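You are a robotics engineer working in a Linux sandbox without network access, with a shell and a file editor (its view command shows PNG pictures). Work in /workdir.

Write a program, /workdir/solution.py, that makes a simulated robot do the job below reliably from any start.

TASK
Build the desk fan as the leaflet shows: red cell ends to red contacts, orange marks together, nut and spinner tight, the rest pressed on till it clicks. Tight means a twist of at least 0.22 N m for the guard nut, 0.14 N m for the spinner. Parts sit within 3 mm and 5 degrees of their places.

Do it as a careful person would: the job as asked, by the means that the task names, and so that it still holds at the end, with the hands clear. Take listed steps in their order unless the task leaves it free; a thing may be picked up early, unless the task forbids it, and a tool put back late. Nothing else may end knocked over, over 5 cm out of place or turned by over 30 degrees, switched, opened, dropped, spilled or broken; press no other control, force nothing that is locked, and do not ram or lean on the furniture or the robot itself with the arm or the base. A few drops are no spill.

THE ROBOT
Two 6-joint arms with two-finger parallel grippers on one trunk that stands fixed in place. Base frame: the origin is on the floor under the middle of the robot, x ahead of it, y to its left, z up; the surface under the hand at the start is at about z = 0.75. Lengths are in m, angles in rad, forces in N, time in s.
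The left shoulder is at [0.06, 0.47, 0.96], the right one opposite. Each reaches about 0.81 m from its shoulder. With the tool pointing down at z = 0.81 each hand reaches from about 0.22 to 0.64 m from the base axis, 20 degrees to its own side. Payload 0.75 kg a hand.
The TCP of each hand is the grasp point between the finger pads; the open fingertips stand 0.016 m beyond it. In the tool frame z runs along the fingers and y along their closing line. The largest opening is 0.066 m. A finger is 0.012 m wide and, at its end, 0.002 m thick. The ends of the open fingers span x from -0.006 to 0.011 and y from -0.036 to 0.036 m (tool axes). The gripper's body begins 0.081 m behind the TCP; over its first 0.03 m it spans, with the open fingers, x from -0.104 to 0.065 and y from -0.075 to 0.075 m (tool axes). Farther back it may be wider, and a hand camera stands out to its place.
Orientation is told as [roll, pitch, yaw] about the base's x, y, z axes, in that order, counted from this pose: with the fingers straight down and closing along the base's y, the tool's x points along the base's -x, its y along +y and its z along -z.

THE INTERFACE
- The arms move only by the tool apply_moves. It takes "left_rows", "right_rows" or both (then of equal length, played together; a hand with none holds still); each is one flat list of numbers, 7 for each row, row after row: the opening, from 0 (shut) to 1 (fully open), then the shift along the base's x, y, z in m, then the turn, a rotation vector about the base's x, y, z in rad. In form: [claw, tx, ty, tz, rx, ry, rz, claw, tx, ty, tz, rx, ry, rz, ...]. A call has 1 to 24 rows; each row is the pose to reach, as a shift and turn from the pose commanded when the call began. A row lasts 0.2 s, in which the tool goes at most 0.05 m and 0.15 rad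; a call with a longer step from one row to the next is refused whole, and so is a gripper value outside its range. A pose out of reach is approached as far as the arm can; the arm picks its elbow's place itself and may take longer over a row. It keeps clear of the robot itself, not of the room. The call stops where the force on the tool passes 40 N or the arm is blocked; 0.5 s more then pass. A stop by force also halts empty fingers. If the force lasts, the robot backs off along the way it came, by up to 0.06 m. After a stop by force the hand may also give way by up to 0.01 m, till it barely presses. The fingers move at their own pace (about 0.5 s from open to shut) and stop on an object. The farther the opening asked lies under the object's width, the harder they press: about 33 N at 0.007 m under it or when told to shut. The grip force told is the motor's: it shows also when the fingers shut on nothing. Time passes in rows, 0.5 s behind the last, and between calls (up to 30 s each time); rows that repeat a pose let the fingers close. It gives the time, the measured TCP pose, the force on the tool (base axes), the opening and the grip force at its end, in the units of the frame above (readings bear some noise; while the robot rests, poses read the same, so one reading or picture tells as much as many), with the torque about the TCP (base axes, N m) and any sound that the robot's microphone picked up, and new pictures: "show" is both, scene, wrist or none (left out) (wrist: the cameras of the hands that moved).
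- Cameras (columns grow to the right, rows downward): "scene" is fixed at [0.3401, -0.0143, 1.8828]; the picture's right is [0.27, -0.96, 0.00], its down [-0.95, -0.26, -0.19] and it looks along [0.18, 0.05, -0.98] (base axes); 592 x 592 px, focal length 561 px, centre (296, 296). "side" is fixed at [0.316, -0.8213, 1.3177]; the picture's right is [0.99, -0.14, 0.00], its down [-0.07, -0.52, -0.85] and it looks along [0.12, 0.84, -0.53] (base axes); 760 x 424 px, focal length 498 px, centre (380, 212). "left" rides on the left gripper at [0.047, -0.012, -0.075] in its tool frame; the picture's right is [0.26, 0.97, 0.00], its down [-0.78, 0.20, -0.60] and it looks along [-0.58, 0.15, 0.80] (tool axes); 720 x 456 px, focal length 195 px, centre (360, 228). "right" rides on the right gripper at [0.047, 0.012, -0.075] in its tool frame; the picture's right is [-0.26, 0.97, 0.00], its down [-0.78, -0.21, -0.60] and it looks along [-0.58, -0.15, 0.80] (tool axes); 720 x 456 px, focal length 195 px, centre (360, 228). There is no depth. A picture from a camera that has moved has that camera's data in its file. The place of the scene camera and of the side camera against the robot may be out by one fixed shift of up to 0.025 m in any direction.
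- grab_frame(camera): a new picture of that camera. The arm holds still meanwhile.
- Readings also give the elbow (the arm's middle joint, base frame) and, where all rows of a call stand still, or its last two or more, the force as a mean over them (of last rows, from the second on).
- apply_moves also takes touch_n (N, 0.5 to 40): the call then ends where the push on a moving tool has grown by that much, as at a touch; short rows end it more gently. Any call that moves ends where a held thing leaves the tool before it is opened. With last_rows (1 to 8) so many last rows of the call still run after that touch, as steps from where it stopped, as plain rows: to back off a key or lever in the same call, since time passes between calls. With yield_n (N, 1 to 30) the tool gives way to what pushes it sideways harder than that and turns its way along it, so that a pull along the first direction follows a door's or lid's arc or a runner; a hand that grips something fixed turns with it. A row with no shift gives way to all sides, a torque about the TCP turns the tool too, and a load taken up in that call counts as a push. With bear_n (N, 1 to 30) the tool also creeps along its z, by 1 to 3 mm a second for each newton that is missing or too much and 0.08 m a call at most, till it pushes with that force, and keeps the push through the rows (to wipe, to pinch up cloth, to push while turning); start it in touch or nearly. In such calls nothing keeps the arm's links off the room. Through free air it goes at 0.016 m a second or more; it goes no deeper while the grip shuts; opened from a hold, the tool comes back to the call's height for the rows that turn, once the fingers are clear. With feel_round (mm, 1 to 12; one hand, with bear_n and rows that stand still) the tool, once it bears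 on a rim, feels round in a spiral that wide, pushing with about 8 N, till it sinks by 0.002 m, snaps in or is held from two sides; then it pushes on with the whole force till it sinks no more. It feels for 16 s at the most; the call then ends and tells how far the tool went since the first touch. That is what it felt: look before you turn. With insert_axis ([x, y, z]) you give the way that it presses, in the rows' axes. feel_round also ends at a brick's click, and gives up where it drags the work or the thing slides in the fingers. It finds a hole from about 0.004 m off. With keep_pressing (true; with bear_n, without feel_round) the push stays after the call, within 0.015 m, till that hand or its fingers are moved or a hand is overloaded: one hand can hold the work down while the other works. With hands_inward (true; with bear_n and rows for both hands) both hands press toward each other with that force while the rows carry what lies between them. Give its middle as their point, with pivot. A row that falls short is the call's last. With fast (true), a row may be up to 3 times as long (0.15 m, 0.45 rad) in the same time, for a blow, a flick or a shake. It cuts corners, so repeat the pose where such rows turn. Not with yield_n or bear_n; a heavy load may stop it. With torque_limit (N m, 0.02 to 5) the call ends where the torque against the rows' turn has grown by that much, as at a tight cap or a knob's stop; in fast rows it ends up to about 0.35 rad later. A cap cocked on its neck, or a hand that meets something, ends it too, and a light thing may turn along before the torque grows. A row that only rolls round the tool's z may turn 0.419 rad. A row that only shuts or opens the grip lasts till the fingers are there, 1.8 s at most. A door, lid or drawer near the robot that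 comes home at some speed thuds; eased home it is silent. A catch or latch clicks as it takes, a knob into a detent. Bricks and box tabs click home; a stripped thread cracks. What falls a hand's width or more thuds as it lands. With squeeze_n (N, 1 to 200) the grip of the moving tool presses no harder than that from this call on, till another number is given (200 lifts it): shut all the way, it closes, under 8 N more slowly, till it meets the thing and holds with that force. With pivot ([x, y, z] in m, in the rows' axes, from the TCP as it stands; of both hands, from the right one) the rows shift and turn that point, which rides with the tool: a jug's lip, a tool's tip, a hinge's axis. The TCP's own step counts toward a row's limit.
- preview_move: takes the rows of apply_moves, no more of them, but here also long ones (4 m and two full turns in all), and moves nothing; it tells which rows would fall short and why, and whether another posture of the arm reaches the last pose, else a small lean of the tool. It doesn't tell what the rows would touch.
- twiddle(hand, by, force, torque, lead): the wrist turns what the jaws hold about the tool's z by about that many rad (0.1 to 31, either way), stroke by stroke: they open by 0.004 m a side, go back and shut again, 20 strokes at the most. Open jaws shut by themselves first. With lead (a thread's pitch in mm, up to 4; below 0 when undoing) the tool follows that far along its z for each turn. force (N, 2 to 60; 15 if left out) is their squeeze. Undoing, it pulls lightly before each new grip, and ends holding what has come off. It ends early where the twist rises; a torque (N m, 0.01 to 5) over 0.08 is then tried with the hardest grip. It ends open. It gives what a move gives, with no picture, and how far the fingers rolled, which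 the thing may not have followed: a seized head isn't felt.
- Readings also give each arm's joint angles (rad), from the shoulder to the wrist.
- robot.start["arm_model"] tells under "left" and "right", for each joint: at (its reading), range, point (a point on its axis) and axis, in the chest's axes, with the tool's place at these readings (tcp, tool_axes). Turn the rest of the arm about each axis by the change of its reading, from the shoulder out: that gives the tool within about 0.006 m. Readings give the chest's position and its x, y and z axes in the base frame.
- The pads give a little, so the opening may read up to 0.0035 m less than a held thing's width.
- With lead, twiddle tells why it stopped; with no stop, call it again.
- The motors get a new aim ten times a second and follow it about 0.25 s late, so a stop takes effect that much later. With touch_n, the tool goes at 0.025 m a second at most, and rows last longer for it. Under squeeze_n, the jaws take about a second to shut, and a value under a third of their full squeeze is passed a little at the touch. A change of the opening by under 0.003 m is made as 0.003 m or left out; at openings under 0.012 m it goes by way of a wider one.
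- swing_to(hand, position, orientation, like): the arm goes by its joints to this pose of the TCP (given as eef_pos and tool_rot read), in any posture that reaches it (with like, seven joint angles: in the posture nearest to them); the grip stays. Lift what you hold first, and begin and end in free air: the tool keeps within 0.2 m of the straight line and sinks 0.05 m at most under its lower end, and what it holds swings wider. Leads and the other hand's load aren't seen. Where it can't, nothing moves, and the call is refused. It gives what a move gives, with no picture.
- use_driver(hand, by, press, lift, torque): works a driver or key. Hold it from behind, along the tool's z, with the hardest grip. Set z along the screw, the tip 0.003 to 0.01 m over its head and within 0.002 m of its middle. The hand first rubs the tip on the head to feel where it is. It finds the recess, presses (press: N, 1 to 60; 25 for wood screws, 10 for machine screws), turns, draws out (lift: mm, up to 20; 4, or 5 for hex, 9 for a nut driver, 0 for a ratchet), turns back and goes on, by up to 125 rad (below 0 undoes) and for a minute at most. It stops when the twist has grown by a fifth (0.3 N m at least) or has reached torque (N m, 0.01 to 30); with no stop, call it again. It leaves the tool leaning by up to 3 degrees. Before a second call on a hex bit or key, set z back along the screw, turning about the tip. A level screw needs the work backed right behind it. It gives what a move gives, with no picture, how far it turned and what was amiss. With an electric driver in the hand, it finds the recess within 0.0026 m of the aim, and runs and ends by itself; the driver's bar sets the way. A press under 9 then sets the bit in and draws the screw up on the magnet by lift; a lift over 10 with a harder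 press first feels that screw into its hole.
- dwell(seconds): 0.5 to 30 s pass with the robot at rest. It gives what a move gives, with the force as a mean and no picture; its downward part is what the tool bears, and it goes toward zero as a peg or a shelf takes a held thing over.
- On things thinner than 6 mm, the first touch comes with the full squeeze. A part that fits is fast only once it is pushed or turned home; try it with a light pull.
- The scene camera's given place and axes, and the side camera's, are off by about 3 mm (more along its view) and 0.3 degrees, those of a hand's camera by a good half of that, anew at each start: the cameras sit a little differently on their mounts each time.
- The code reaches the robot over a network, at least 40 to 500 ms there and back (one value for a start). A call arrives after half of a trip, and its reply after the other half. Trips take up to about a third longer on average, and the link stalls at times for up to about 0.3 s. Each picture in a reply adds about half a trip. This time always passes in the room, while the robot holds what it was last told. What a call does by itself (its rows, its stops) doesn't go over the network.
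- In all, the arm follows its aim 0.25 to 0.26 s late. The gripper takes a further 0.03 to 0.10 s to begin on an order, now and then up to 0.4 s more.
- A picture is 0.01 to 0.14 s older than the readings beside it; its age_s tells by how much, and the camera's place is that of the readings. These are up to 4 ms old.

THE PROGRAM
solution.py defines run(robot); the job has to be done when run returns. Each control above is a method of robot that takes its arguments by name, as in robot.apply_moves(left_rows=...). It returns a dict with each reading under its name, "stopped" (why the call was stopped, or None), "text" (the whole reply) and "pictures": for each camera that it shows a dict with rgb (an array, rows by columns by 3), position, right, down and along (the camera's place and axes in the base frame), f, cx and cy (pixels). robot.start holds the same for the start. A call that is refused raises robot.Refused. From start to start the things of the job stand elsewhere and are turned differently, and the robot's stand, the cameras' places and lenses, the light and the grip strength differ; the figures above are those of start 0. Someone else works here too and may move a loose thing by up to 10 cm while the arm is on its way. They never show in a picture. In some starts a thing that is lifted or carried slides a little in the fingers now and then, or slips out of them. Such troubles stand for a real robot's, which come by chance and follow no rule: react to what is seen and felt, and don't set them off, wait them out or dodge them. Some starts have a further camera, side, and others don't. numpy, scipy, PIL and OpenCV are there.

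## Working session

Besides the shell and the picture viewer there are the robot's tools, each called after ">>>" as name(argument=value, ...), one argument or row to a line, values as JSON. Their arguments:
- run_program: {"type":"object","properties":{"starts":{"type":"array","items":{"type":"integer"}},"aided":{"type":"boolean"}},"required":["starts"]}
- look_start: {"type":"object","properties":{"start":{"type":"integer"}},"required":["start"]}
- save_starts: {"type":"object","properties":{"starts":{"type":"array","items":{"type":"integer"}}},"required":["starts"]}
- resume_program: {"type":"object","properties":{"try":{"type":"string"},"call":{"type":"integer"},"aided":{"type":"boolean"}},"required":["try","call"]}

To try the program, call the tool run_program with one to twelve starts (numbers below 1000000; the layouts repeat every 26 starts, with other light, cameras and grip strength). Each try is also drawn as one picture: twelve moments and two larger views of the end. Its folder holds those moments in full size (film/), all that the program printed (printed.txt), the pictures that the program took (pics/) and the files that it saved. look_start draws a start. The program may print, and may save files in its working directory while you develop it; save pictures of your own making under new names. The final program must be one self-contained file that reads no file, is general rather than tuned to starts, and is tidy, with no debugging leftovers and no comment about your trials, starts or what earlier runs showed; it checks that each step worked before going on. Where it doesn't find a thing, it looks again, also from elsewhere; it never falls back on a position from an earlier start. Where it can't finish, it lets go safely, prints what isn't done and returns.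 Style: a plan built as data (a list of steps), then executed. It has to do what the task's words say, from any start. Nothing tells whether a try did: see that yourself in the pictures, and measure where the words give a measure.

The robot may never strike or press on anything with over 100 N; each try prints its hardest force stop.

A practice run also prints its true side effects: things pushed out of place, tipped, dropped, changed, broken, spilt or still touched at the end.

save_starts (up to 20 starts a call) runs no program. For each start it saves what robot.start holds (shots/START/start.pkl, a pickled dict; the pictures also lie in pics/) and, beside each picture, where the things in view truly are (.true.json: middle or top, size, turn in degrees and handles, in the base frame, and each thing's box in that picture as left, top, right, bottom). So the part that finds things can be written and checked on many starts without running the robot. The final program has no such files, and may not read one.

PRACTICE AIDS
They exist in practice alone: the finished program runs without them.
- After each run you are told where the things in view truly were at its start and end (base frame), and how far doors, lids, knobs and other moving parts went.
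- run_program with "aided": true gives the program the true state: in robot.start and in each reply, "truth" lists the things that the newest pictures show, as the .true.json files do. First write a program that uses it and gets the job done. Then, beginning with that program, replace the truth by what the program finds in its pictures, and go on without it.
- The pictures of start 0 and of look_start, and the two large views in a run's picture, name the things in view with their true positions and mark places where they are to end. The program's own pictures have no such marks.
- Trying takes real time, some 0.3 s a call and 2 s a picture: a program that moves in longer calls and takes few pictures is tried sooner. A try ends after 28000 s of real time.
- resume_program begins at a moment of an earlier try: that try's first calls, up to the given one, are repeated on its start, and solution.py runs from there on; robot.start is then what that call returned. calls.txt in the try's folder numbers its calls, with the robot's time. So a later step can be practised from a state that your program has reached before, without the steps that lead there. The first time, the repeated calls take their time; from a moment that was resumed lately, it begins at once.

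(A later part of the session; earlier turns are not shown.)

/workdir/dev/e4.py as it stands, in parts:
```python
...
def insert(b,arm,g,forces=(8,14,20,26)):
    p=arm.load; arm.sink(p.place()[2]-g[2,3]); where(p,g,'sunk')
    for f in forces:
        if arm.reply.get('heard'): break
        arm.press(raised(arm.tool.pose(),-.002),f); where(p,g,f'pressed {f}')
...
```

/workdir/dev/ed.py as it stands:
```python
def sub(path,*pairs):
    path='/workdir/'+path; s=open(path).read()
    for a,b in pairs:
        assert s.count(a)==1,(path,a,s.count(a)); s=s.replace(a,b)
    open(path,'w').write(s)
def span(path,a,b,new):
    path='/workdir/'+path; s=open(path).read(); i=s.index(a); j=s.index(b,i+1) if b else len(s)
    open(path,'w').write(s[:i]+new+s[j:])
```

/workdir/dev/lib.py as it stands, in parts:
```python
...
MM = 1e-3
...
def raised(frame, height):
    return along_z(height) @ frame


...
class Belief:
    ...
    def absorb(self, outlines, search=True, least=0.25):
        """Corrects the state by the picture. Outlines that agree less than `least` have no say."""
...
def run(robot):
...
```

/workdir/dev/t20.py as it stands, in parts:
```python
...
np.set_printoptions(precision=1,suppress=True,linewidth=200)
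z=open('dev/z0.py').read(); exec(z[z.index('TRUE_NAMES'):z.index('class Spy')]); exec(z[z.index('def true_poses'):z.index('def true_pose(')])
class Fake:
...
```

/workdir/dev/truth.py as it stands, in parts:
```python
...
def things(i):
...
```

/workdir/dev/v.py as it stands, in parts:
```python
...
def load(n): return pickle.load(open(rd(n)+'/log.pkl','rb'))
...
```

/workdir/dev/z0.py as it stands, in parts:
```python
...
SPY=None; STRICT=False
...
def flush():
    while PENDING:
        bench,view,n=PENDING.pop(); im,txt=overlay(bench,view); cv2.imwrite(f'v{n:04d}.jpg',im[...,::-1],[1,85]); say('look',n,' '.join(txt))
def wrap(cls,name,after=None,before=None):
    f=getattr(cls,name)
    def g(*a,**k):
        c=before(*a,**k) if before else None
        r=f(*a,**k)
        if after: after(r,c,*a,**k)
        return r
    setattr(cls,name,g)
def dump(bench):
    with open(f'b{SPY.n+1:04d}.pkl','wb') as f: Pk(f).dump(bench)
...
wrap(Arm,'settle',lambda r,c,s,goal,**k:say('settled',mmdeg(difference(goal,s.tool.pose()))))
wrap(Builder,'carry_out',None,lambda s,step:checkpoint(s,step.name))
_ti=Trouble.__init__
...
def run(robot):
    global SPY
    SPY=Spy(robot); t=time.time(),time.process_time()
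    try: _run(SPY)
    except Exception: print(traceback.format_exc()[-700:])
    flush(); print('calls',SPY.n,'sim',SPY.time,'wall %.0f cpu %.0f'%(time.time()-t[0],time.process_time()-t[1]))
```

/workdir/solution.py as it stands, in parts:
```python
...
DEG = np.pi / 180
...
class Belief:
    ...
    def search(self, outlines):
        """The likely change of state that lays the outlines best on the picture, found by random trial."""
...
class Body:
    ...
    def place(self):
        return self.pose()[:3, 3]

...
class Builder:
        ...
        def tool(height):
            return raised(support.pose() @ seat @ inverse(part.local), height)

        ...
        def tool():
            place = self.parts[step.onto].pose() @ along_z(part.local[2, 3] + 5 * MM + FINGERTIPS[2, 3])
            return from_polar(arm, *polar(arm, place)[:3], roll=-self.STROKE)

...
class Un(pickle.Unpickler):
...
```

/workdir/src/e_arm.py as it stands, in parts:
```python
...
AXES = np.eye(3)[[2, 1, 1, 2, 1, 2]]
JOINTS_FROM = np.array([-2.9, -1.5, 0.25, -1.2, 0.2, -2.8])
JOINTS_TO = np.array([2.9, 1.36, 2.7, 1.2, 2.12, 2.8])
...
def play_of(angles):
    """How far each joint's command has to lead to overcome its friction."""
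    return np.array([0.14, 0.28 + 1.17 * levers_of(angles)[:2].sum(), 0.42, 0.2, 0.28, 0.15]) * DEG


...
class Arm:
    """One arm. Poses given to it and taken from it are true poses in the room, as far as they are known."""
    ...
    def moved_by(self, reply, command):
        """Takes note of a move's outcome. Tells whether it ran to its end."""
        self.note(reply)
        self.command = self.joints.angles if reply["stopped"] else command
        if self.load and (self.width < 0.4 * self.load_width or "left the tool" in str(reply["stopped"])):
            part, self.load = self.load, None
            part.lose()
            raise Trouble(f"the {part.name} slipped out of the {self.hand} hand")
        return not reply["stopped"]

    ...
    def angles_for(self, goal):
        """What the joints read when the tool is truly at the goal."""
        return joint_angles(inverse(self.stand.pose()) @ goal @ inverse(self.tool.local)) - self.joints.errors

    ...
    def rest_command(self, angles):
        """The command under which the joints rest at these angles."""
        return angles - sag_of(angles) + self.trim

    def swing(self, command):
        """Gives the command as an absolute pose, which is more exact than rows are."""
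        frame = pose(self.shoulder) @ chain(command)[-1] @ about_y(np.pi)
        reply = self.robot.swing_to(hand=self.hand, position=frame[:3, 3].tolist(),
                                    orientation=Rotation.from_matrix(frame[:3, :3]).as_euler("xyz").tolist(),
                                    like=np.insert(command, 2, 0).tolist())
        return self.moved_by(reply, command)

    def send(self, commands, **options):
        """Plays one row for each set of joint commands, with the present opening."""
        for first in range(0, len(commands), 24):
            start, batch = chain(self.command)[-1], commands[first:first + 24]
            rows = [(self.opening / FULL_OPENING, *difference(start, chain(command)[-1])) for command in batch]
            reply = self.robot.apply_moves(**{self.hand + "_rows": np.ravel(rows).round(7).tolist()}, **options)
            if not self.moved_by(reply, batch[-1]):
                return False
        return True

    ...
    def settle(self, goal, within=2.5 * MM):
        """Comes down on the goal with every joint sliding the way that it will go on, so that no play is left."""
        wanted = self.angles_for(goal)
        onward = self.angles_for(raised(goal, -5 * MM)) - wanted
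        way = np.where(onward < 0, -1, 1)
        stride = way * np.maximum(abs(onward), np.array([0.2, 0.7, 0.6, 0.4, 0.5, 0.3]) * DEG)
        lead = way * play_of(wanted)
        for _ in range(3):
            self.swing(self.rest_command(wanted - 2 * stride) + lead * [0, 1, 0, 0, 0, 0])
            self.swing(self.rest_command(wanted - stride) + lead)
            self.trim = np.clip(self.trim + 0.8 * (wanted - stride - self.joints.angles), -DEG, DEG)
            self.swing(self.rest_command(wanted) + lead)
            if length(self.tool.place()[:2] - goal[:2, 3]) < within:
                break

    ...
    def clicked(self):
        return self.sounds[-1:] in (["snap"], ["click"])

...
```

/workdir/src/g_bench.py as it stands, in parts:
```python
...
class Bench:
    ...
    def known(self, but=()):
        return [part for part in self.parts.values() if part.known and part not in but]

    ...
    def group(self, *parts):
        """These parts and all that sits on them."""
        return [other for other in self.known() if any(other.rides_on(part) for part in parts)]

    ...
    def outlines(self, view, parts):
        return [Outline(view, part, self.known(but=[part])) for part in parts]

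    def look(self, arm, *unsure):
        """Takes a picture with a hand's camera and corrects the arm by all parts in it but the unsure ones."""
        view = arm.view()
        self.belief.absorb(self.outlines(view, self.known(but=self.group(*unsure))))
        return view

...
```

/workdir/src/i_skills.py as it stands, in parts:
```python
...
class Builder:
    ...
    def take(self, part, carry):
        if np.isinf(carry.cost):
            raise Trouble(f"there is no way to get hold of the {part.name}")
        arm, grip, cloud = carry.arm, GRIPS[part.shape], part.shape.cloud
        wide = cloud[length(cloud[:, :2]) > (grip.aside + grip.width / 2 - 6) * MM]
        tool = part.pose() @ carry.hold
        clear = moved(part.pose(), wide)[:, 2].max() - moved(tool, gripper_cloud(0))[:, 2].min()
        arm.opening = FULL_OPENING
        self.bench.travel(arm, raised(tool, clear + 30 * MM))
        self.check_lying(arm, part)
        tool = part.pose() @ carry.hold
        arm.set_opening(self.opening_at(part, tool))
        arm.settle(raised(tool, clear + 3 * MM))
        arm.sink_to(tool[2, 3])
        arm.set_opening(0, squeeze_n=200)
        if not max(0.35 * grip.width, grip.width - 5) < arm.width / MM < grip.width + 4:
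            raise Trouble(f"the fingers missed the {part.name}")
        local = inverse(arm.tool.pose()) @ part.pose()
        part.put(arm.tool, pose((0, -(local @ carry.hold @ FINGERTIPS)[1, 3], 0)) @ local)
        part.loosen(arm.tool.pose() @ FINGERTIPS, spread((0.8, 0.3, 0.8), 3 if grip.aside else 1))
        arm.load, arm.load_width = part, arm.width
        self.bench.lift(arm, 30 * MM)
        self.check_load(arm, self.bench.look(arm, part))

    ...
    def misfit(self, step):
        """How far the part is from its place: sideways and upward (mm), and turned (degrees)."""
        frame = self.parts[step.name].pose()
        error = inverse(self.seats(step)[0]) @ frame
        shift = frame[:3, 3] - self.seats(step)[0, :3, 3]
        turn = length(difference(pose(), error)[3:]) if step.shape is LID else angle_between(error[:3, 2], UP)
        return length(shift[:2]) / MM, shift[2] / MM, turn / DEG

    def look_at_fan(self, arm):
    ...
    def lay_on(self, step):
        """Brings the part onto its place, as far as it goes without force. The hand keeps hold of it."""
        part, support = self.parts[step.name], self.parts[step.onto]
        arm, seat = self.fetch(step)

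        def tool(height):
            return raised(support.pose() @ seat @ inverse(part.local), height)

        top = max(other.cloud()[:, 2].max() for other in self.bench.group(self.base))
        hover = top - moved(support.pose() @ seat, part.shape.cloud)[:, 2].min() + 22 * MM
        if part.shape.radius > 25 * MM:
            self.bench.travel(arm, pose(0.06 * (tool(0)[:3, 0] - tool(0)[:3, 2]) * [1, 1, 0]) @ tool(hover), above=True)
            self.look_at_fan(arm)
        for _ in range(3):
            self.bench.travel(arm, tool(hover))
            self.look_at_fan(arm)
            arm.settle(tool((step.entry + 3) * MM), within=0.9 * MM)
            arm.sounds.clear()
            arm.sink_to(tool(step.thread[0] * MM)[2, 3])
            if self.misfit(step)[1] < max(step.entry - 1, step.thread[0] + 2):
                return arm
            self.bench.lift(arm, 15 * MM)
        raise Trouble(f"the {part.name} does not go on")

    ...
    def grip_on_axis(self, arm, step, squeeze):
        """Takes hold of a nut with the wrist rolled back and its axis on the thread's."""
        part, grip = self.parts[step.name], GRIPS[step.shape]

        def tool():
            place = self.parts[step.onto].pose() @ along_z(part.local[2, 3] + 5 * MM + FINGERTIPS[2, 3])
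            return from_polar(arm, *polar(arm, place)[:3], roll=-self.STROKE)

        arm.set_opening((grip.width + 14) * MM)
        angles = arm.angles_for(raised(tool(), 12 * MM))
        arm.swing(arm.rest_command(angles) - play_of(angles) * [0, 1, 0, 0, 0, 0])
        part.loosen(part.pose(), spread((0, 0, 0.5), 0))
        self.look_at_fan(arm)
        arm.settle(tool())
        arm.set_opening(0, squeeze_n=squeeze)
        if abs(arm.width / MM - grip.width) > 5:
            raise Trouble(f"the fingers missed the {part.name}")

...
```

```bash
cd /workdir && cat > dev/S <<'EOF'
#!/bin/bash
# S run[_startN] [pattern] : summary lines
case $1 in *_*) g=$1;; *) g="$1*";; esac
for d in $(ls -d /workdir/runs/$g); do echo; echo -n "## ${d##*/}: "; grep '  @ ' $d/log.txt | grep -E "${2:-.}" | grep -v 'refit base None' | sed 's/  @ //; s/  */ /g; s/\[ /[/g; s/ \]/]/g; s/\.0)/)/g' | cut -c1-${W:-160} | tr '\n' '|' | sed 's/|\([0-9]* ==\)/\n\1/g'; done
EOF
sed -i 's|^d=.*|d=/workdir/runs/$1|' dev/R
sed -i "s|sys.argv\[1\].replace('-','')+'\*'|sys.argv[1].replace('-','')+('' if '_' in sys.argv[1] else '*')|" dev/M
dev/S 038_start1 | cut -c1-700; echo; dev/R 038_start1 87 100 | head -30; dev/R 038_start7 247 251; dev/M 038_start2 85 101 f292 110; cp /tmp/a.png /tmp/b.png
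```

```text
## 038_start1: 4 overview missing ['base', 'cell1', 'cell2', 'lid'] -> []
27 == base t=74|28 take spinner l 0.8 57/0/0/1 > 48/0/0/-6|41 refit spinner 0.35 [0.1 -0. -0.3 0.5 0.9 -0.] vs truth [4.2 -6.9 0.4]|43 refit spinner 0.36 [-0. 0. -0.2 -0.1 0.4 0.] vs truth [3.5 -6.2 -0.2]|54 take base l 8.8 60/4/-7/-63 > 56/8/2/13
76 == first cell t=139|77 take cell1 l 3.4 28/-2/-1/15 > 52/0/0/119|90 hover err [-0.6 -0. -0.2] [(3, 179)]|90 REFUSED swing_to it found no way there; nothing moved|99 adopt cell1 0.83 [311.4 251.8 759.] tilt 90 [4.4 -7.2 0.] [(0, -41)]|99 overview missing ['cell1'] -> []|102 adopt cell1 0.89 [311.7 251.2 759.] tilt 90 [4.7 -7.8 0.] [(0, -41)]|102 take cell1 l 3.4 34/0/0/-1 > 52/0/0/118|115 hover err [-0.1 -0.3 -0.5] [(1, 180)]|115 REFUSED swing_to it found no way there; nothing moved|125 adopt cell1 0.8 [311.3 251. 759.] tilt 90 [4.3 -7. 0.] [(0, -41)]|125 overview missing ['cell1'] -> []|128 adopt cell1 0.97 [311.7 250.5 759.] tilt 90 [4.7 -7.5 0.] [(0, -41)]|128 take cell1 l 3.4 34/0/0/-1

 # tool moved [0.1 -0. 0.2 0.1 -0. 0.1]
 # refit cell1 0.76 [0.2 0.3 -0.2 -0.3 -0.7 0.2] vs truth [4.8 -7.1 -0.3]
 # look 87 cell1:76 cell2:56 lid:78 spinner:38
88 l=(24,[0,-20.5,-400.1,19.7,-0.5,-8.3,-147.6]) -> p=[320.7,56.7,820.2] F=[-8.8,12.1,1.7] Mz=0.01 w=16.8 g=32.8 
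89 l=(5,[0,-25.6,-36.7,0.8,-0.4,-0.7,-12.9]) -> p=[294.3,19.9,822.6] F=[-8,14.2,0.7] Mz=0.06 w=16.8 g=33.0 
 # tool moved [0.2 1. 0.3 -0. 0.1 0. ]
 # refit cell1 0.72 [-0. -0. -0. 0. 0.1 -0.1] vs truth [4.7 -7.7 -0.1]
 # refit base 0.83 [0.1 0.1 0.1 0. -0. 0.4] vs truth [5.3 -7.7 0.1]
 @ 90 hover err [-0.6 -0. -0.2] [(3,179.0)]
 # look 90 base:83 cell1:72 wheel:61 pod:48
 @ 90 REFUSED swing_to it found no way there; nothing moved
91 l=(24,[0,12.6,238.1,-36.6,3.4,10.2,142]) -> p=[308.3,252.7,790.6] F=[1.4,-1,4.1] Mz=-0.08 w=16.8 g=33.2 
92 l=(3,[0,0.1,0.1,-9.8,0.1,-0.1,0]) -> p=[309.2,253.1,781.3] F=[1.3,-1.6,5.8] Mz=-0.07 w=16.8 g=32.7 
93 swing_to -> p=[309.5,253.1,773] F=[1.2,-1.8,4.7] Mz=-0.06 w=16.8 g=33.5 
94 l=(3,[0,4.2,-3.4,5.3,-0.8,-0.6,-0.3]) -> p=[309.1,254.2,772.9] F=[-1,1.9,-2.4] Mz=0.02 w=16.8 g=32.5 
95 l=(1,[32,0,0,0,0,0,0]) -> p=[308.9,253.1,772.7] F=[-3.2,3,-2.9] Mz=0.06 w=31.8 g=0.1 
96 l=(4,[32,1.4,-2.1,43.9,-0.8,-0.3,-0.3]) -> p=[308.2,252.1,811.4] F=[-0.9,0.2,-9.7] Mz=0.07 w=31.8 g=0.0 
97 l=(1,[66,0,0,0,0,0,0]) -> p=[308.1,252.2,812.1] F=[-1.3,-0.1,-9.6] Mz=-0.03 w=65.8 g=0.1 
98 l=(24,[66,-268.7,-10.1,204,-0,0.5,-50.4]) -> p=[47.3,236.1,1023.3] F=[1.6,-8.7,3.5] Mz=0.03 w=65.8 g=0.0 
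 @ 99 adopt cell1 0.83 [311.4 251.8 759. ] tilt 90 [4.4 -7.2 0. ] [(0,-41.0)]
 @ 99 overview missing ['cell1'] -> []
 # look 99 base:81 cell1:74 cell2:65 lid:90 wheel:91 column:64 pod:65 deep:84 nut:82 prop:90 spinner:90 dome:88 cap:89
100 l=(24,[66,259.2,14.3,-185.2,0.8,-0.6,49.8]) -> p=[303.8,252,840.5] F=[0.1,0,4.5] Mz=-0.01 w=65.8 g=0.1 
 # tool moved [0.4 0.4 0. -0.1 -0.1 -0. ]
 # refit lid 0.73 [-0.6 0.8 -0.1 2.7 2.8 -2.8] vs truth [8.4 -6.2 5.7]
 # refit base 0.74 [0.3 -0.1 0. -0. 0. -0. ] vs truth [8.8 -6.7 0.4]
 @ 247 hover err [-0.4 0.6 5.3] [(4,-52.0)]
 # look 247 base:74 lid:73 wheel:67 column:12 deep:1 prop:-12 spinner:65 dome:43
248 l=(7,[0,64.5,-56.7,4.9,-3.4,-2.8,2.9]) -> p=[299,1.3,824.8] F=[-4.7,8.6,4.1] Mz=0.15 w=39.8 g=31.3 
 # tool moved [0. 0.3 0. -0. 0. -0. ]
 # refit lid 0.76 [-0.1 0. -0. 0.2 0.3 -0.3] vs truth [8.7 -6.8 0.6]
 @ 249 refit base None [-0. 0.1 0. 0. -0. 0. ] vs truth [8.8 -6.7 0.4]
 @ 249 hover err [-0.1 -0.1 0.2] [(0,-51.0)]
 # look 249 lid:76 pod:18 deep:1 spinner:41 dome:45
 @ 249 REFUSED swing_to it found no way there; nothing moved
250 l=(24,[0,253.9,436.5,-15.6,1.1,0.4,111.5]) -> p=[552.5,431.9,814.2] F=[1.4,-1.2,2.5] Mz=0.21 w=39.8 g=31.4 
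251 l=(5,[0,0.9,-0.1,-24.9,0,-0.2,0]) -> p=[551.8,432.3,786.4] F=[-7.7,1.9,4.2] Mz=0.16 w=39.8 g=30.7 
 @ 251 REFUSED swing_to it found no way there; nothing moved
```

View /tmp/b.png

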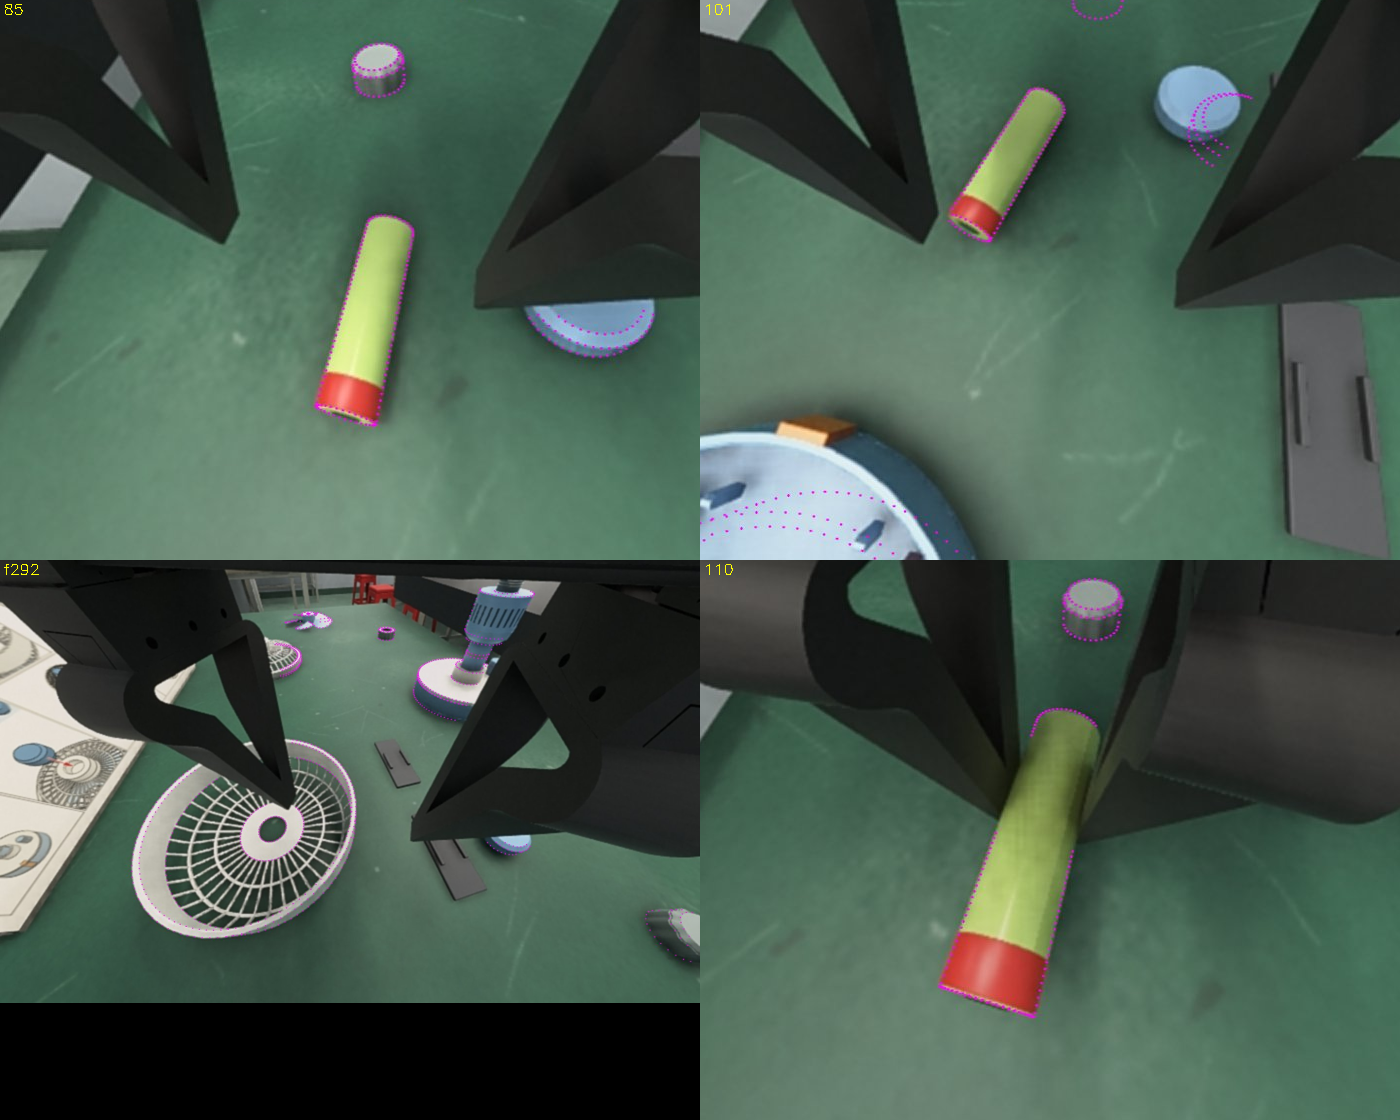

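```bash
cd /workdir && sed -n 86,94p runs/038_start2/calls.txt | cut -c1-250; python - <<'EOF'
import re,glob,numpy as np,collections
for d in sorted(glob.glob('runs/03[0-8]*')):
    try: L=[l for l in open(d+'/log.txt') if l[0].isdigit()]
    except: continue
    t=[float(re.search(r't=([\d.]+)',l)[1]) for l in L]
    D=[(round(t[i]-t[i-1],1),L[i].split()[0]) for i in range(1,len(L)) if 'swing_to' in L[i] and 'grab' not in L[i-1]]
    if D: print(d,len(D),np.median([a for a,b in D]),sorted(D)[-5:])
EOF
python - <<'EOF'
import pickle,numpy as np
s=pickle.load(open('/workdir/shots/7/start.pkl','rb'))
m=s['arm_model']['left']; print(m['range'])
import sys; sys.path.insert(0,'/workdir'); import solution as S
from solution import *
for f in ['038_start7/b0249','038_start1/b0090','038_start2/b0085','038_start2/b0101']:
    b=Un(open(f'/workdir/runs/{f}.pkl','rb')).load(); a=b.arms[0]; print(f,a.joints.angles/DEG,a.joints.errors/DEG,a.stand.place()*1e3,a.tool.place()*1e3,b.parts['first cell'].place()*1e3)
EOF
```

```text
86 185.8 s apply_moves
87 190.3 s swing_to
88 191.2 s swing_to
89 192.2 s swing_to
90 193.1 s swing_to
91 194.1 s swing_to
92 195.2 s apply_moves
93 196.5 s apply_moves
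94 197.6 s apply_moves
runs/031_start0 32 1.1 [(4.9, '346'), (4.9, '366'), (5.0, '306'), (5.0, '316'), (5.0, '356')]
runs/032_start0 4 1.2 [(1.1, '380'), (1.2, '381'), (1.2, '383'), (1.3, '377')]
runs/033_start0 10 1.2 [(1.2, '410'), (1.2, '411'), (1.3, '377'), (1.3, '399'), (1.3, '409')]
runs/034_start0 6 1.15 [(1.1, '435'), (1.1, '437'), (1.2, '426'), (1.2, '428'), (1.2, '436')]
runs/035_start0 36 1.2 [(4.9, '483'), (5.0, '453'), (5.0, '493'), (5.0, '513'), (5.1, '503')]
runs/036_start0 20 1.1 [(1.2, '593'), (1.2, '594'), (1.2, '595'), (1.2, '605'), (1.4, '524')]
runs/038_start1 50 0.9 [(1.0, '170'), (1.0, '210'), (1.0, '248'), (1.0, '38'), (1.1, '132')]
runs/038_start13 198 0.8 [(4.6, '549'), (4.6, '558'), (4.6, '567'), (4.7, '513'), (4.7, '531')]
runs/038_start2 199 1.0 [(4.8, '548'), (4.8, '557'), (4.8, '566'), (4.8, '575'), (4.8, '584')]
runs/038_start7 68 0.8 [(0.9, '81'), (0.9, '83'), (0.9, '93'), (0.9, '96'), (1.1, '130')]
[[-3.05433, 3.05433], [-1.81514, 1.22173], [0.0, 0.0], [0.03491, 3.10669], [-3.05433, 3.05433], [-1.8326, 2.19911], [-3.05433, 3.05433]]
038_start7/b0249 [-69.9  41.8  89.6  45.5  26.4 -72. ] [-0.2  0.1 -0.1  1.2 -1.8  0.6] [ 62.5 462.9 961.6] [298.1 -13.3 826.8] [273.4 -42.5 764.8]
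038_start1/b0090 [-61.1  49.6  67.4  -4.1  61.  116.1] [-1.1  0.  -0.   5.   1.9  1.6] [ 70.6 458.6 960. ] [303.8  16.5 819. ] [306.5  16.4 807.6]
038_start2/b0085 [ -46.3   42.3   83.9   -5.7   59.6 -121.8] [ 0.5  0.1  0.  -1.   2.3  1.2] [ 63.9 482.4 962.3] [342.3 167.2 813.3] [340.2 164.4 759.1]
038_start2/b0101 [ -48.1   38.9   90.1   -7.6   43.4 -129.7] [ 0.5  0.1 -0.  -1.   2.3  1.3] [ 63.9 482.4 962.1] [348.6 140.1 812.5] [339.9 164.7 758.4]
```

```bash
cd /workdir && dev/R 038_start2 93 110; ls runs/038_start2/pics | head -5; ls runs/038_start2/film; dev/M 038_start2 f80 f98 f85 f101; cp /tmp/a.png /tmp/b.png
```

```text
93 l=(3,[0,21,-3.6,19.7,-2.7,-2.8,1.2]) -> p=[361.6,148.7,766.1] F=[-0.1,0.5,-1.9] Mz=0.0 w=0.0 g=23.2 
94 l=(1,[10,0,0,0,0,0,0]) -> p=[358.9,148.7,766.4] F=[0.5,-1,-2] Mz=-0.03 w=9.5 g=0.0 
95 l=(5,[10,-0.4,-0.6,58.7,-0.2,-0.4,0]) -> p=[359.9,148.8,816.4] F=[0.8,-1.5,-9.4] Mz=0.02 w=10.1 g=0.1 
96 l=(24,[10,-234.7,21.9,190.4,-3.6,-8.9,-118.7]) -> p=[191.5,145.6,1018.3] F=[6.6,-11,3.2] Mz=-0.04 w=10.1 g=0.0 {'left hand out of reach,approached as far as the arm can': 'row 20 (row 20: joint 4 a
97 l=(10,[10,-65.9,44.4,-2,-0.5,-4,-48.7]) -> p=[129.6,186.3,1018.3] F=[3.4,-10.3,3.6] Mz=0.0 w=10.1 g=0.0 {'left hand out of reach,approached as far as the arm can': 'row 7 (row 7: joint 4 at its end
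 @ 98 adopt cap 1.06 [408.4 211.8 750. ] tilt 0 [-3.6 13.8 0. ] [(0,51.0)]
 @ 98 take cell1 l 4.3 41/1/1/-126 > 50/0/0/119
 # look 98 base:80 cell1:42 cell2:71 lid:92 wheel:80 column:49 pod:70 deep:86 nut:81 prop:92 spinner:77 dome:90 cap:93
99 l=(24,[66,277.9,-62.6,2.4,-6,9.1,166.9]) -> p=[349.6,121.6,1019.5] F=[-7.8,9.8,-4.8] Mz=-0.02 w=66.1 g=0.1 {'left hand out of reach,approached as far as the arm can': 'row 20 (row 20: joint 4 at it
100 l=(11,[66,-1.1,-0.7,-211.1,-0.1,0.6,-0.7]) -> p=[349,121.4,812.2] F=[0.9,-1.5,5.2] Mz=-0.07 w=66.1 g=0.1 
 # tool moved [-0.4 -0.7 -0.1 0.1 -0. 0. ]
 @ 101 refit cell1 0.88 [-18.7 16.7 4.3 0.4 -0.1 -2.6] vs truth [-18.8 26.4 3.7]
 # look 101 base:4 cell1:88 wheel:0 spinner:6 cap:-11
102 l=(1,[32,0,0,0,0,0,0]) -> p=[348.9,121.7,811.6] F=[1.9,-1.6,4.3] Mz=-0.02 w=31.8 g=0.0 
103 swing_to -> p=[327.6,155.5,805.4] F=[0.8,0.3,3.1] Mz=-0.1 w=31.8 g=0.0 
104 swing_to -> p=[324.3,160.9,797] F=[0.5,-1.4,4.4] Mz=-0.02 w=31.8 g=0.0 
105 swing_to -> p=[322.8,163.6,791.1] F=[0.9,-0.7,4.9] Mz=-0.08 w=31.8 g=0.1 
 # settled [0.6 -0.6 0.6 -0.2 -0. 0.2]
106 swing_to -> p=[329.5,161.9,783.1] F=[-2.8,5.6,20.9] Mz=0.13 w=32.2 g=0.6 
107 swing_to -> p=[326.5,164.8,766] F=[1.8,0.3,13.6] Mz=-0.04 w=31.8 g=0.0 
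108 l=(1,[0,0,0,0,0,0,0]) squeeze_n=200 -> p=[322.9,164.9,765.8] F=[0.3,-0.8,12.4] Mz=0.07 w=16.8 g=33.1 
109 l=(3,[0,5.1,-5.9,46.1,-1.4,-1.3,0]) -> p=[323.6,164.2,795.6] F=[0.6,-1.4,-9.8] Mz=-0.07 w=16.8 g=32.9 
 # tool moved [-0.4 -0.7 0. -0.1 -0. 0. ]
 @ 110 refit cell1 0.81 [-2.3 -9.8 -4. 0.6 -0.1 0.6] vs truth [-3.4 12.8 -0.5]
 # look 110 cell1:81 lid:81 spinner:62
000_left.json
000_left.png
000_right.json
000_right.png
000_scene.json
00_0s.png
01_53s.png
02_101s.png
03_158s.png
04_234s.png
05_340s.png
06_474s.png
07_562s.png
08_653s.png
09_803s.png
10_943s.png
11_1137s.png
```

View /tmp/b.png

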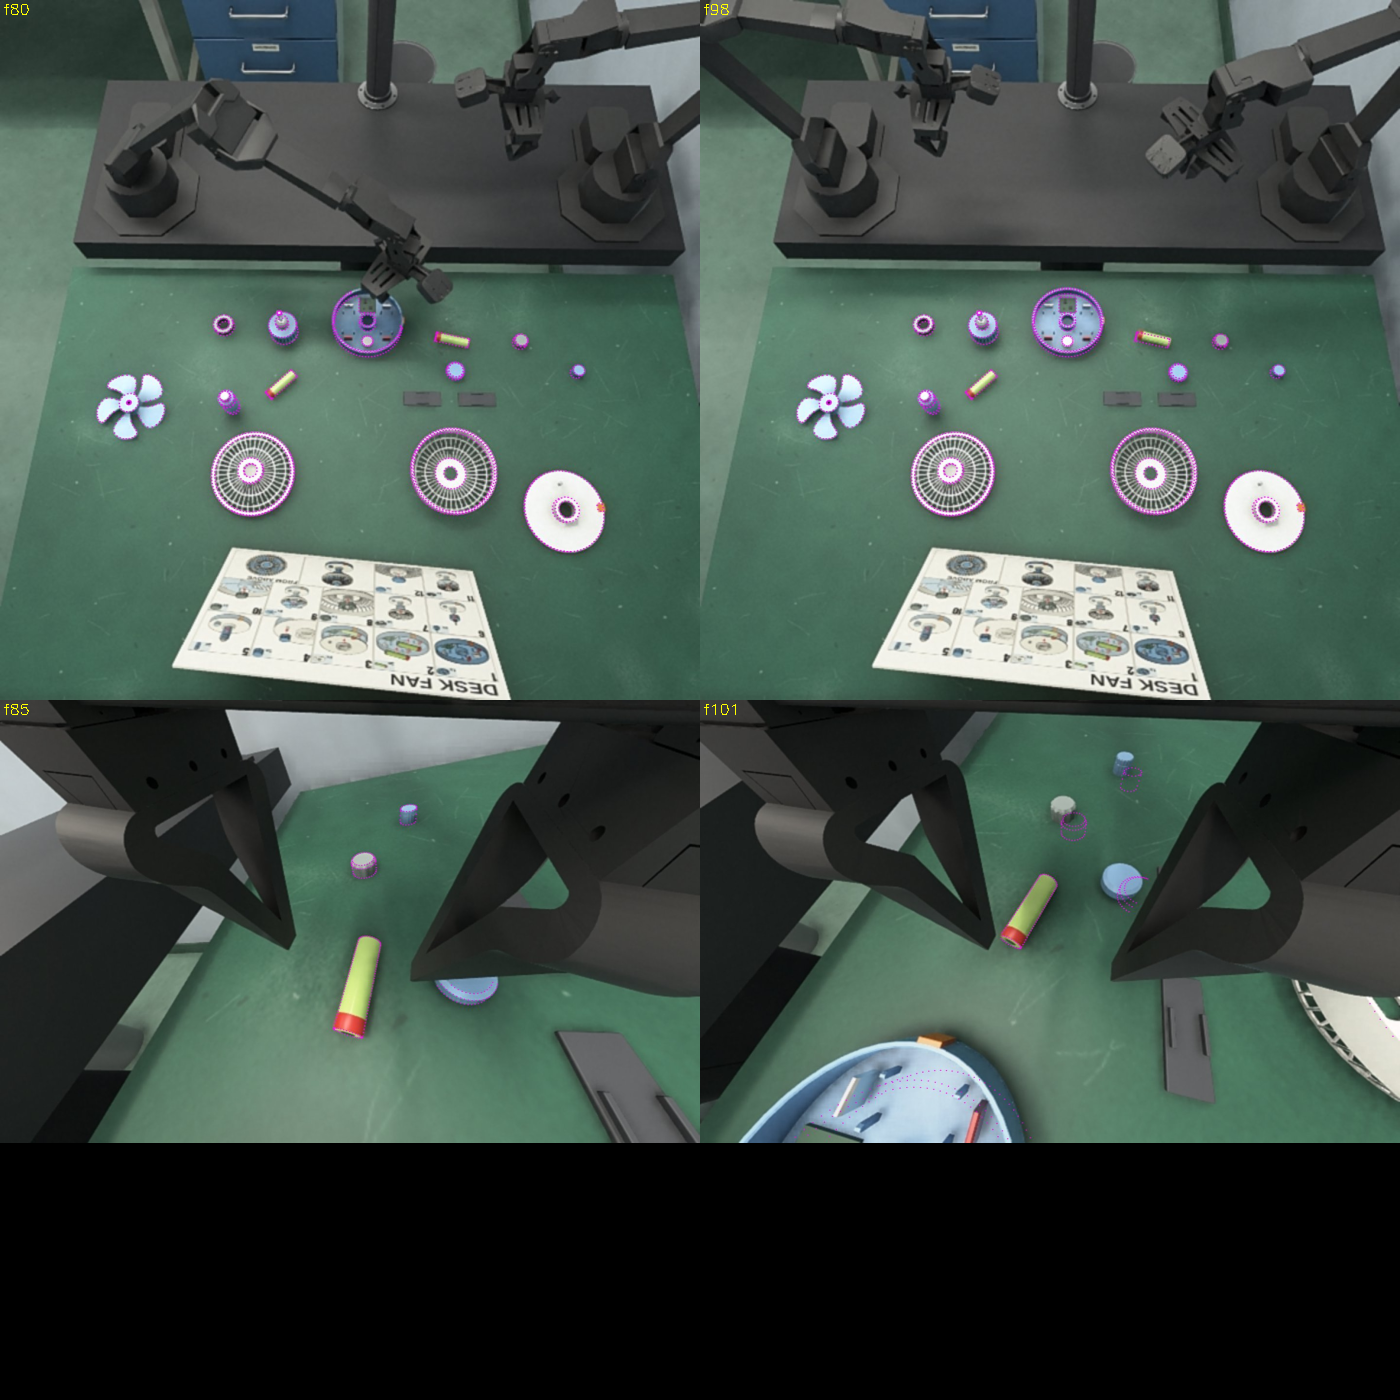

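```bash
cd /workdir && grep -h -o "out of reach.*" runs/038*/log.txt | cut -c1-250 | head; python - <<'EOF'
import sys; sys.path.insert(0,'/workdir')
from solution import *
for f in ['038_start2/b0080','038_start2/b0085','038_start2/b0098','038_start2/b0101','038_start2/b0110','038_start2/b0113']:
    b=Un(open(f'/workdir/runs/{f}.pkl','rb')).load(); a=b.arms[0]; print(f,a.joints.angles/DEG,np.array(a.reply['left_joint angles'])/DEG,a.command/DEG)
EOF
W=400 dev/R 038_start2 90 91
```

```text
out of reach, approached as far as the arm can': 'row 20 (row 20: joint 4 at its end (1 is at the shoulder); short by 0.013 m and 0.14 rad)'} [6.1s]
out of reach, approached as far as the arm can': 'row 7 (row 7: joint 4 at its end (1 is at the shoulder); short by 0.006 m and 0.07 rad)'} [3.6s]
out of reach, approached as far as the arm can': 'row 20 (row 20: joint 4 at its end (1 is at the shoulder); short by 0.005 m and 0.087 rad)'} [6.5s]
038_start2/b0080 [-89.6  -8.8 107.1   0.9  79.3  -2.5] [ 89.5 -19.9   0.  118.3  -0.9  79.3   2.3] [-89.8  -9.4 106.9   1.   79.3  -2.5]
038_start2/b0085 [ -46.3   42.3   83.9   -5.7   59.6 -121.8] [ 46.2  31.1   0.   95.1   5.8  59.6 121.7] [ -46.3   42.1   83.6   -5.8   59.6 -121.7]
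038_start2/b0098 [-73.1  -0.6  99.9  -4.6  81.1 -23.5] [  73.1  -11.9    0.   111.1 -175.4  -81.1 -156.6] [-89.9  -9.5 106.9   1.4  78.8  -2.3]
038_start2/b0101 [ -48.1   38.9   90.1   -7.6   43.4 -129.7] [  48.1   27.7    0.   101.3 -172.4  -43.4  -50.3] [ -48.8   37.1   92.2   -0.3   47.1 -127.4]
038_start2/b0110 [ -49.2   36.2   98.7   -0.1   42.1 -125.6] [ 49.2  24.9   0.  110.    0.2  42.  125.4] [ -49.3   34.3   98.1   -0.    42.4 -125.5]
038_start2/b0113 [-63.8  50.8  66.9   2.2  59.7 115.1] [  63.8   39.6    0.    78.1   -2.2   59.7 -115.1] [-63.9  50.5  66.1   2.2  59.9 115.3]
90 swing_to -> p=[352.7,147.1,781.2] F=[-1.7,3.6,20.8] Mz=-0.07 w=31.5 g=0.0 
91 swing_to -> p=[355.5,147.9,766.8] F=[2,2.8,21.3] Mz=0.06 w=31.5 g=0.5 
```

```bash
cd /workdir && dev/R 038_start7 89 104 | cut -c1-150; dev/R 038_start7 159 166 | cut -c1-150; dev/M 038_start7 89 105 171 201; cp /tmp/a.png /tmp/b.png
```

```text
 # tool moved [-0. 0.1 0.7 -0.2 0. -0. ]
 # refit cell1 0.67 [0. 0.1 -0.2 -0.2 -0.1 0.1] vs truth [9.2 -6.6 -0.6]
 # refit base 0.86 [0.1 0.4 -0. 0. 0. -0. ] vs truth [8.8 -6.3 0.1]
 @ 89 hover err [0.4 -0.4 -0.5] [(5,-51.0)]
 # look 89 base:86 cell1:67 column:46 deep:66 prop:46
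90 swing_to -> p=[270.4,-39.8,811.1] F=[-6.3,15.8,1.2] Mz=0.02 w=16.8 g=32.7 
91 swing_to -> p=[269.9,-40.6,803.6] F=[0.6,-1.6,4.1] Mz=-0.01 w=16.8 g=32.8 
92 swing_to -> p=[271.5,-36.8,795.1] F=[0.1,-2.4,4.1] Mz=-0.01 w=16.8 g=33.0 
93 swing_to -> p=[271.2,-36.2,798.4] F=[0.7,-0.3,-5] Mz=0.06 w=16.8 g=32.9 
94 swing_to -> p=[270.5,-37.7,796.9] F=[1.3,-4.2,-1.9] Mz=-0.03 w=16.8 g=33.0 
95 swing_to -> p=[270.4,-37.4,796.2] F=[-1.9,1.6,1] Mz=-0.03 w=16.8 g=32.2 
 # settled [0.2 -0.5 1.3 0. -0.1 -0.1]
96 swing_to -> p=[271.1,-37.8,783.3] F=[0.2,0.4,7.2] Mz=-0.01 w=16.8 g=33.1 
97 swing_to -> p=[271.5,-37.9,781.2] F=[-2.1,5.4,15] Mz=-0.02 w=16.8 g=32.9 
 @ 97 laid [1.6 5.3 0.4]
98 l=(6,[0,-2.8,6.9,-6.1,1.9,0.7,0]) -> p=[271.6,-37.8,781.2] F=[-2.8,6.1,12.5] Mz=-0.03 w=16.8 g=33.1 
99 l=(6,[0,-2.2,5.2,-11.4,1.3,0.5,0]) -> p=[271.6,-37.7,781.1] F=[1,-2.7,22.4] Mz=-0.05 w=16.8 g=32.9 
100 l=(6,[0,-1.9,4.5,-9.5,1.1,0.5,0]) -> p=[270.1,-36.1,773.4] F=[-0.1,1.2,22.2] Mz=-0.02 w=16.8 g=33.1 
101 l=(3,[0,8,-20.2,44.1,-5.1,-2.1,0.2]) -> p=[269.4,-34.8,773.6] F=[-0.3,0.9,-5.4] Mz=0.06 w=16.8 g=32.6 
102 l=(1,[24,0,0,0,0,0,0]) -> p=[269.4,-34.8,774.6] F=[0.7,-0.9,-0.3] Mz=0.06 w=23.7 g=0.0 
103 l=(4,[24,-0.4,0,49.5,-0.7,-0.3,-0.1]) -> p=[269.8,-35.8,819.2] F=[1,-3.8,-7.4] Mz=-0.01 w=23.7 g=0.0 
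104 l=(1,[66,0,0,0,0,0,0]) -> p=[269.9,-35.7,819.6] F=[0.3,-0.3,2.2] Mz=-0.01 w=65.8 g=0.0 
 # tool moved [-0.1 0.4 0.5 -0.1 -0. -0.1]
 # refit cell1 0.67 [0.2 -0.1 -0.4 -0.3 -0.2 0.1] vs truth [9. -7. -0.3]
 # refit base 0.85 [-0.1 0.4 -0.1 0. -0. -0.2] vs truth [8.2 -6.1 0.2]
 @ 159 hover err [0.8 -0.9 -0.4] [(2,-52.0)]
 # look 159 base:85 cell1:67 column:45 deep:67 prop:45
160 swing_to -> p=[264.4,-37.2,814.7] F=[-4,10.3,3.2] Mz=-0.03 w=16.8 g=32.9 
161 swing_to -> p=[265.7,-36.2,805.8] F=[-0.4,-1.5,3.9] Mz=0.04 w=16.8 g=33.5 
162 swing_to -> p=[267.9,-31.8,796.9] F=[0,-1.9,3.1] Mz=0.01 w=16.8 g=33.3 
 # settled [0.2 0.4 -0.1 -0. -0. -0.2]
163 swing_to -> p=[268,-32.4,782.6] F=[-0.1,0.1,8.8] Mz=-0.02 w=16.8 g=32.7 
164 swing_to -> p=[268.3,-32.5,778.2] F=[-1.3,2.5,11] Mz=-0.03 w=16.8 g=32.7 {'heard': 'snap'}
 @ 164 laid [0.6 0.2 0.1]
165 l=(6,[0,-4.8,7.4,-14.8,2,1,-0.2]) -> p=[268.2,-32.6,777.1] F=[-4.2,10.1,19.5] Mz=-0.03 w=16.8 g=33.0 
166 l=(6,[0,-1.1,2.7,-6.7,0.6,0.3,0]) -> p=[268.4,-32.4,775.1] F=[-4.3,10.3,23.3] Mz=-0.04 w=16.8 g=33.6 
```

View /tmp/b.png

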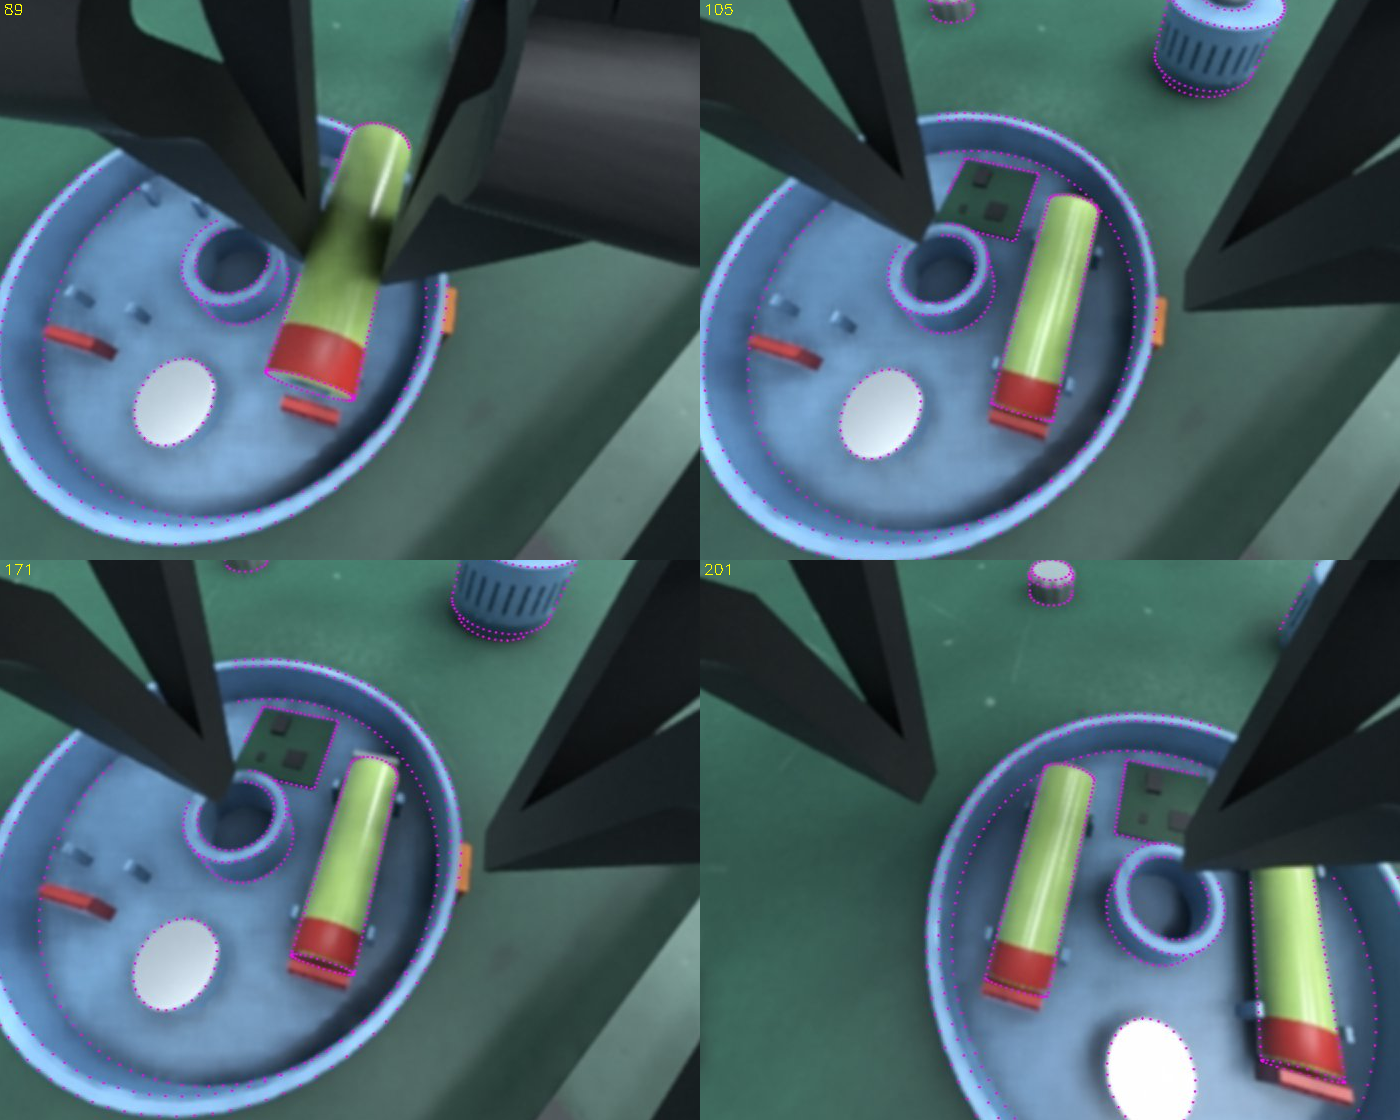

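```bash
cd /workdir && cat > /tmp/p.py <<'EOF'
import sys; sys.path.insert(0,'dev')
from ed import *
sub('src/e_arm.py',("like=np.insert(command, 2, 0).tolist())","like=np.insert(command * READING_SIGNS, 2, 0).tolist())"),
("JOINTS_FROM = ","READING_SIGNS = np.array([-1, 1, 1, -1, 1, -1])\nJOINTS_FROM = "),
("self.width < 0.4 * self.load_width","self.width < 0.5 * self.load_width - 1.5 * MM"),
("""            self.swing(self.rest_command(wanted - 2 * stride) + lead * [0, 1, 0, 0, 0, 0])
""","""            self.swing_joints(wanted - 2 * stride)
"""),
("    def send(self, commands",'''    def swing_joints(self, angles):
        return self.swing(self.rest_command(angles) + np.sign(angles - self.joints.angles) * play_of(angles))

    def send(self, commands'''))
sub('src/i_skills.py',("if not max(0.35 * grip.width, grip.width - 5) < arm.width / MM < grip.width + 4:","if not grip.width - 5 < arm.width / MM < grip.width + 4:"),
("""        angles = arm.angles_for(raised(tool(), 12 * MM))
        arm.swing(arm.rest_command(angles) - play_of(angles) * [0, 1, 0, 0, 0, 0])
""","""        arm.swing_joints(arm.angles_for(raised(tool(), 12 * MM)))
"""),
("""            if self.misfit(step)[1] < max(step.entry - 1, step.thread[0] + 2):
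                return arm
""","""            self.look_at_fan(arm)
            _, height, turn = self.misfit(step)
            if arm.clicked() or height < max(step.entry - 3, step.thread[0] + 2.5) and turn < 6:
                return arm
"""))
sub('src/g_bench.py',("""        self.belief.absorb(self.outlines(view, self.known(but=self.group(*unsure))))
""","""        unsure = self.group(*unsure, *(part for part in self.known() if part.strayed))
        self.belief.absorb(self.outlines(view, self.known(but=unsure)))
"""))
sub('dev/z0.py',("wrap(Builder,'carry_out'","""REC=[]
wrap(Arm,'moved_by',lambda r,c,s,reply,command:REC.append((SPY.n,s.hand,c,command.copy(),s.joints.angles.copy(),s.trim.copy(),s.load and s.load.name,reply[s.hand+'_force'])),lambda *a:[f.name for f in traceback.extract_stack() if f.name not in('g','<lambda>')][-4:])
_st=Arm.settle
def st(s,goal,**k): REC.append((SPY.n,s.hand,'goal',s.angles_for(goal))); _st(s,goal,**k)
Arm.settle=st
wrap(Builder,'carry_out'"""),("    flush(); print('calls'","    pickle.dump(REC,open('rec.pkl','wb')); flush(); print('calls'"))
EOF
python /tmp/p.py && python dev/build.py z0.py && python dev/t20.py "[19]" v; cat > /tmp/q.py <<'EOF'
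import sys; sys.path.insert(0,'dev')
from truth import *
for a in things(19): print(a['name'],a.get('centre'),a.get('yaw'),end='; ')
EOF
python /tmp/q.py
```

```text
19 [30.5 -1.5] 2  spin r0.6 45/0/0/-6>32/0/0/-22; base l14.0 52/0/0/13>52/0/0/-16; cell linf 68/48/7/-174>57/-47/12/-11; cell l4.4 36/-6/-8/146>54/0/0/-9; lid l0.2 47/0/0/3>55/0/0/-33; whee l3.0 25/2/-8/-72>59/8/0/-2; colu r1.3 47/0/0/-1>52/0/0/2; pod r2.1 63/24/-2/-4>51/24/1/2; deep l0.2 54/0/0/58>50/0/0/30; nut r2.1 52/0/0/5>52/0/0/2; prop r4.7 71/40/-2/-2>51/40/1/1; spin r1.6 32/0/0/-3>52/0/0/2; dome r3.0 67/32/-1/-2>51/32/1/1; cap l4.4 55/8/0/-1>54/8/0/-3; 5
desk fan base [0.343, 0.048, 0.763] -71.0; deep guard [0.622, 0.261, 0.772] -92.0; propeller [0.756, -0.305, 0.761] -134.0; battery cell [0.655, 0.109, 0.759] 140.0; battery cell [0.382, 0.3, 0.759] -175.0; base lid [0.522, 0.524, 0.763] -16.0; speed wheel [0.3, 0.387, 0.759] 133.0; column [0.44, -0.19, 0.793] 177.0; motor pod [0.613, -0.164, 0.8] 113.0; guard nut [0.523, -0.247, 0.758] -169.0; spinner [0.315, -0.103, 0.758] -19.0; domed guard [0.561, -0.016, 0.771] -6.0; hub cap [0.485, 0.115, 0.759] 171.0; cell rest [0.463, 0.24, 0.754] -90.0; cell rest [0.463, 0.345, 0.754] -90.0; 
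```

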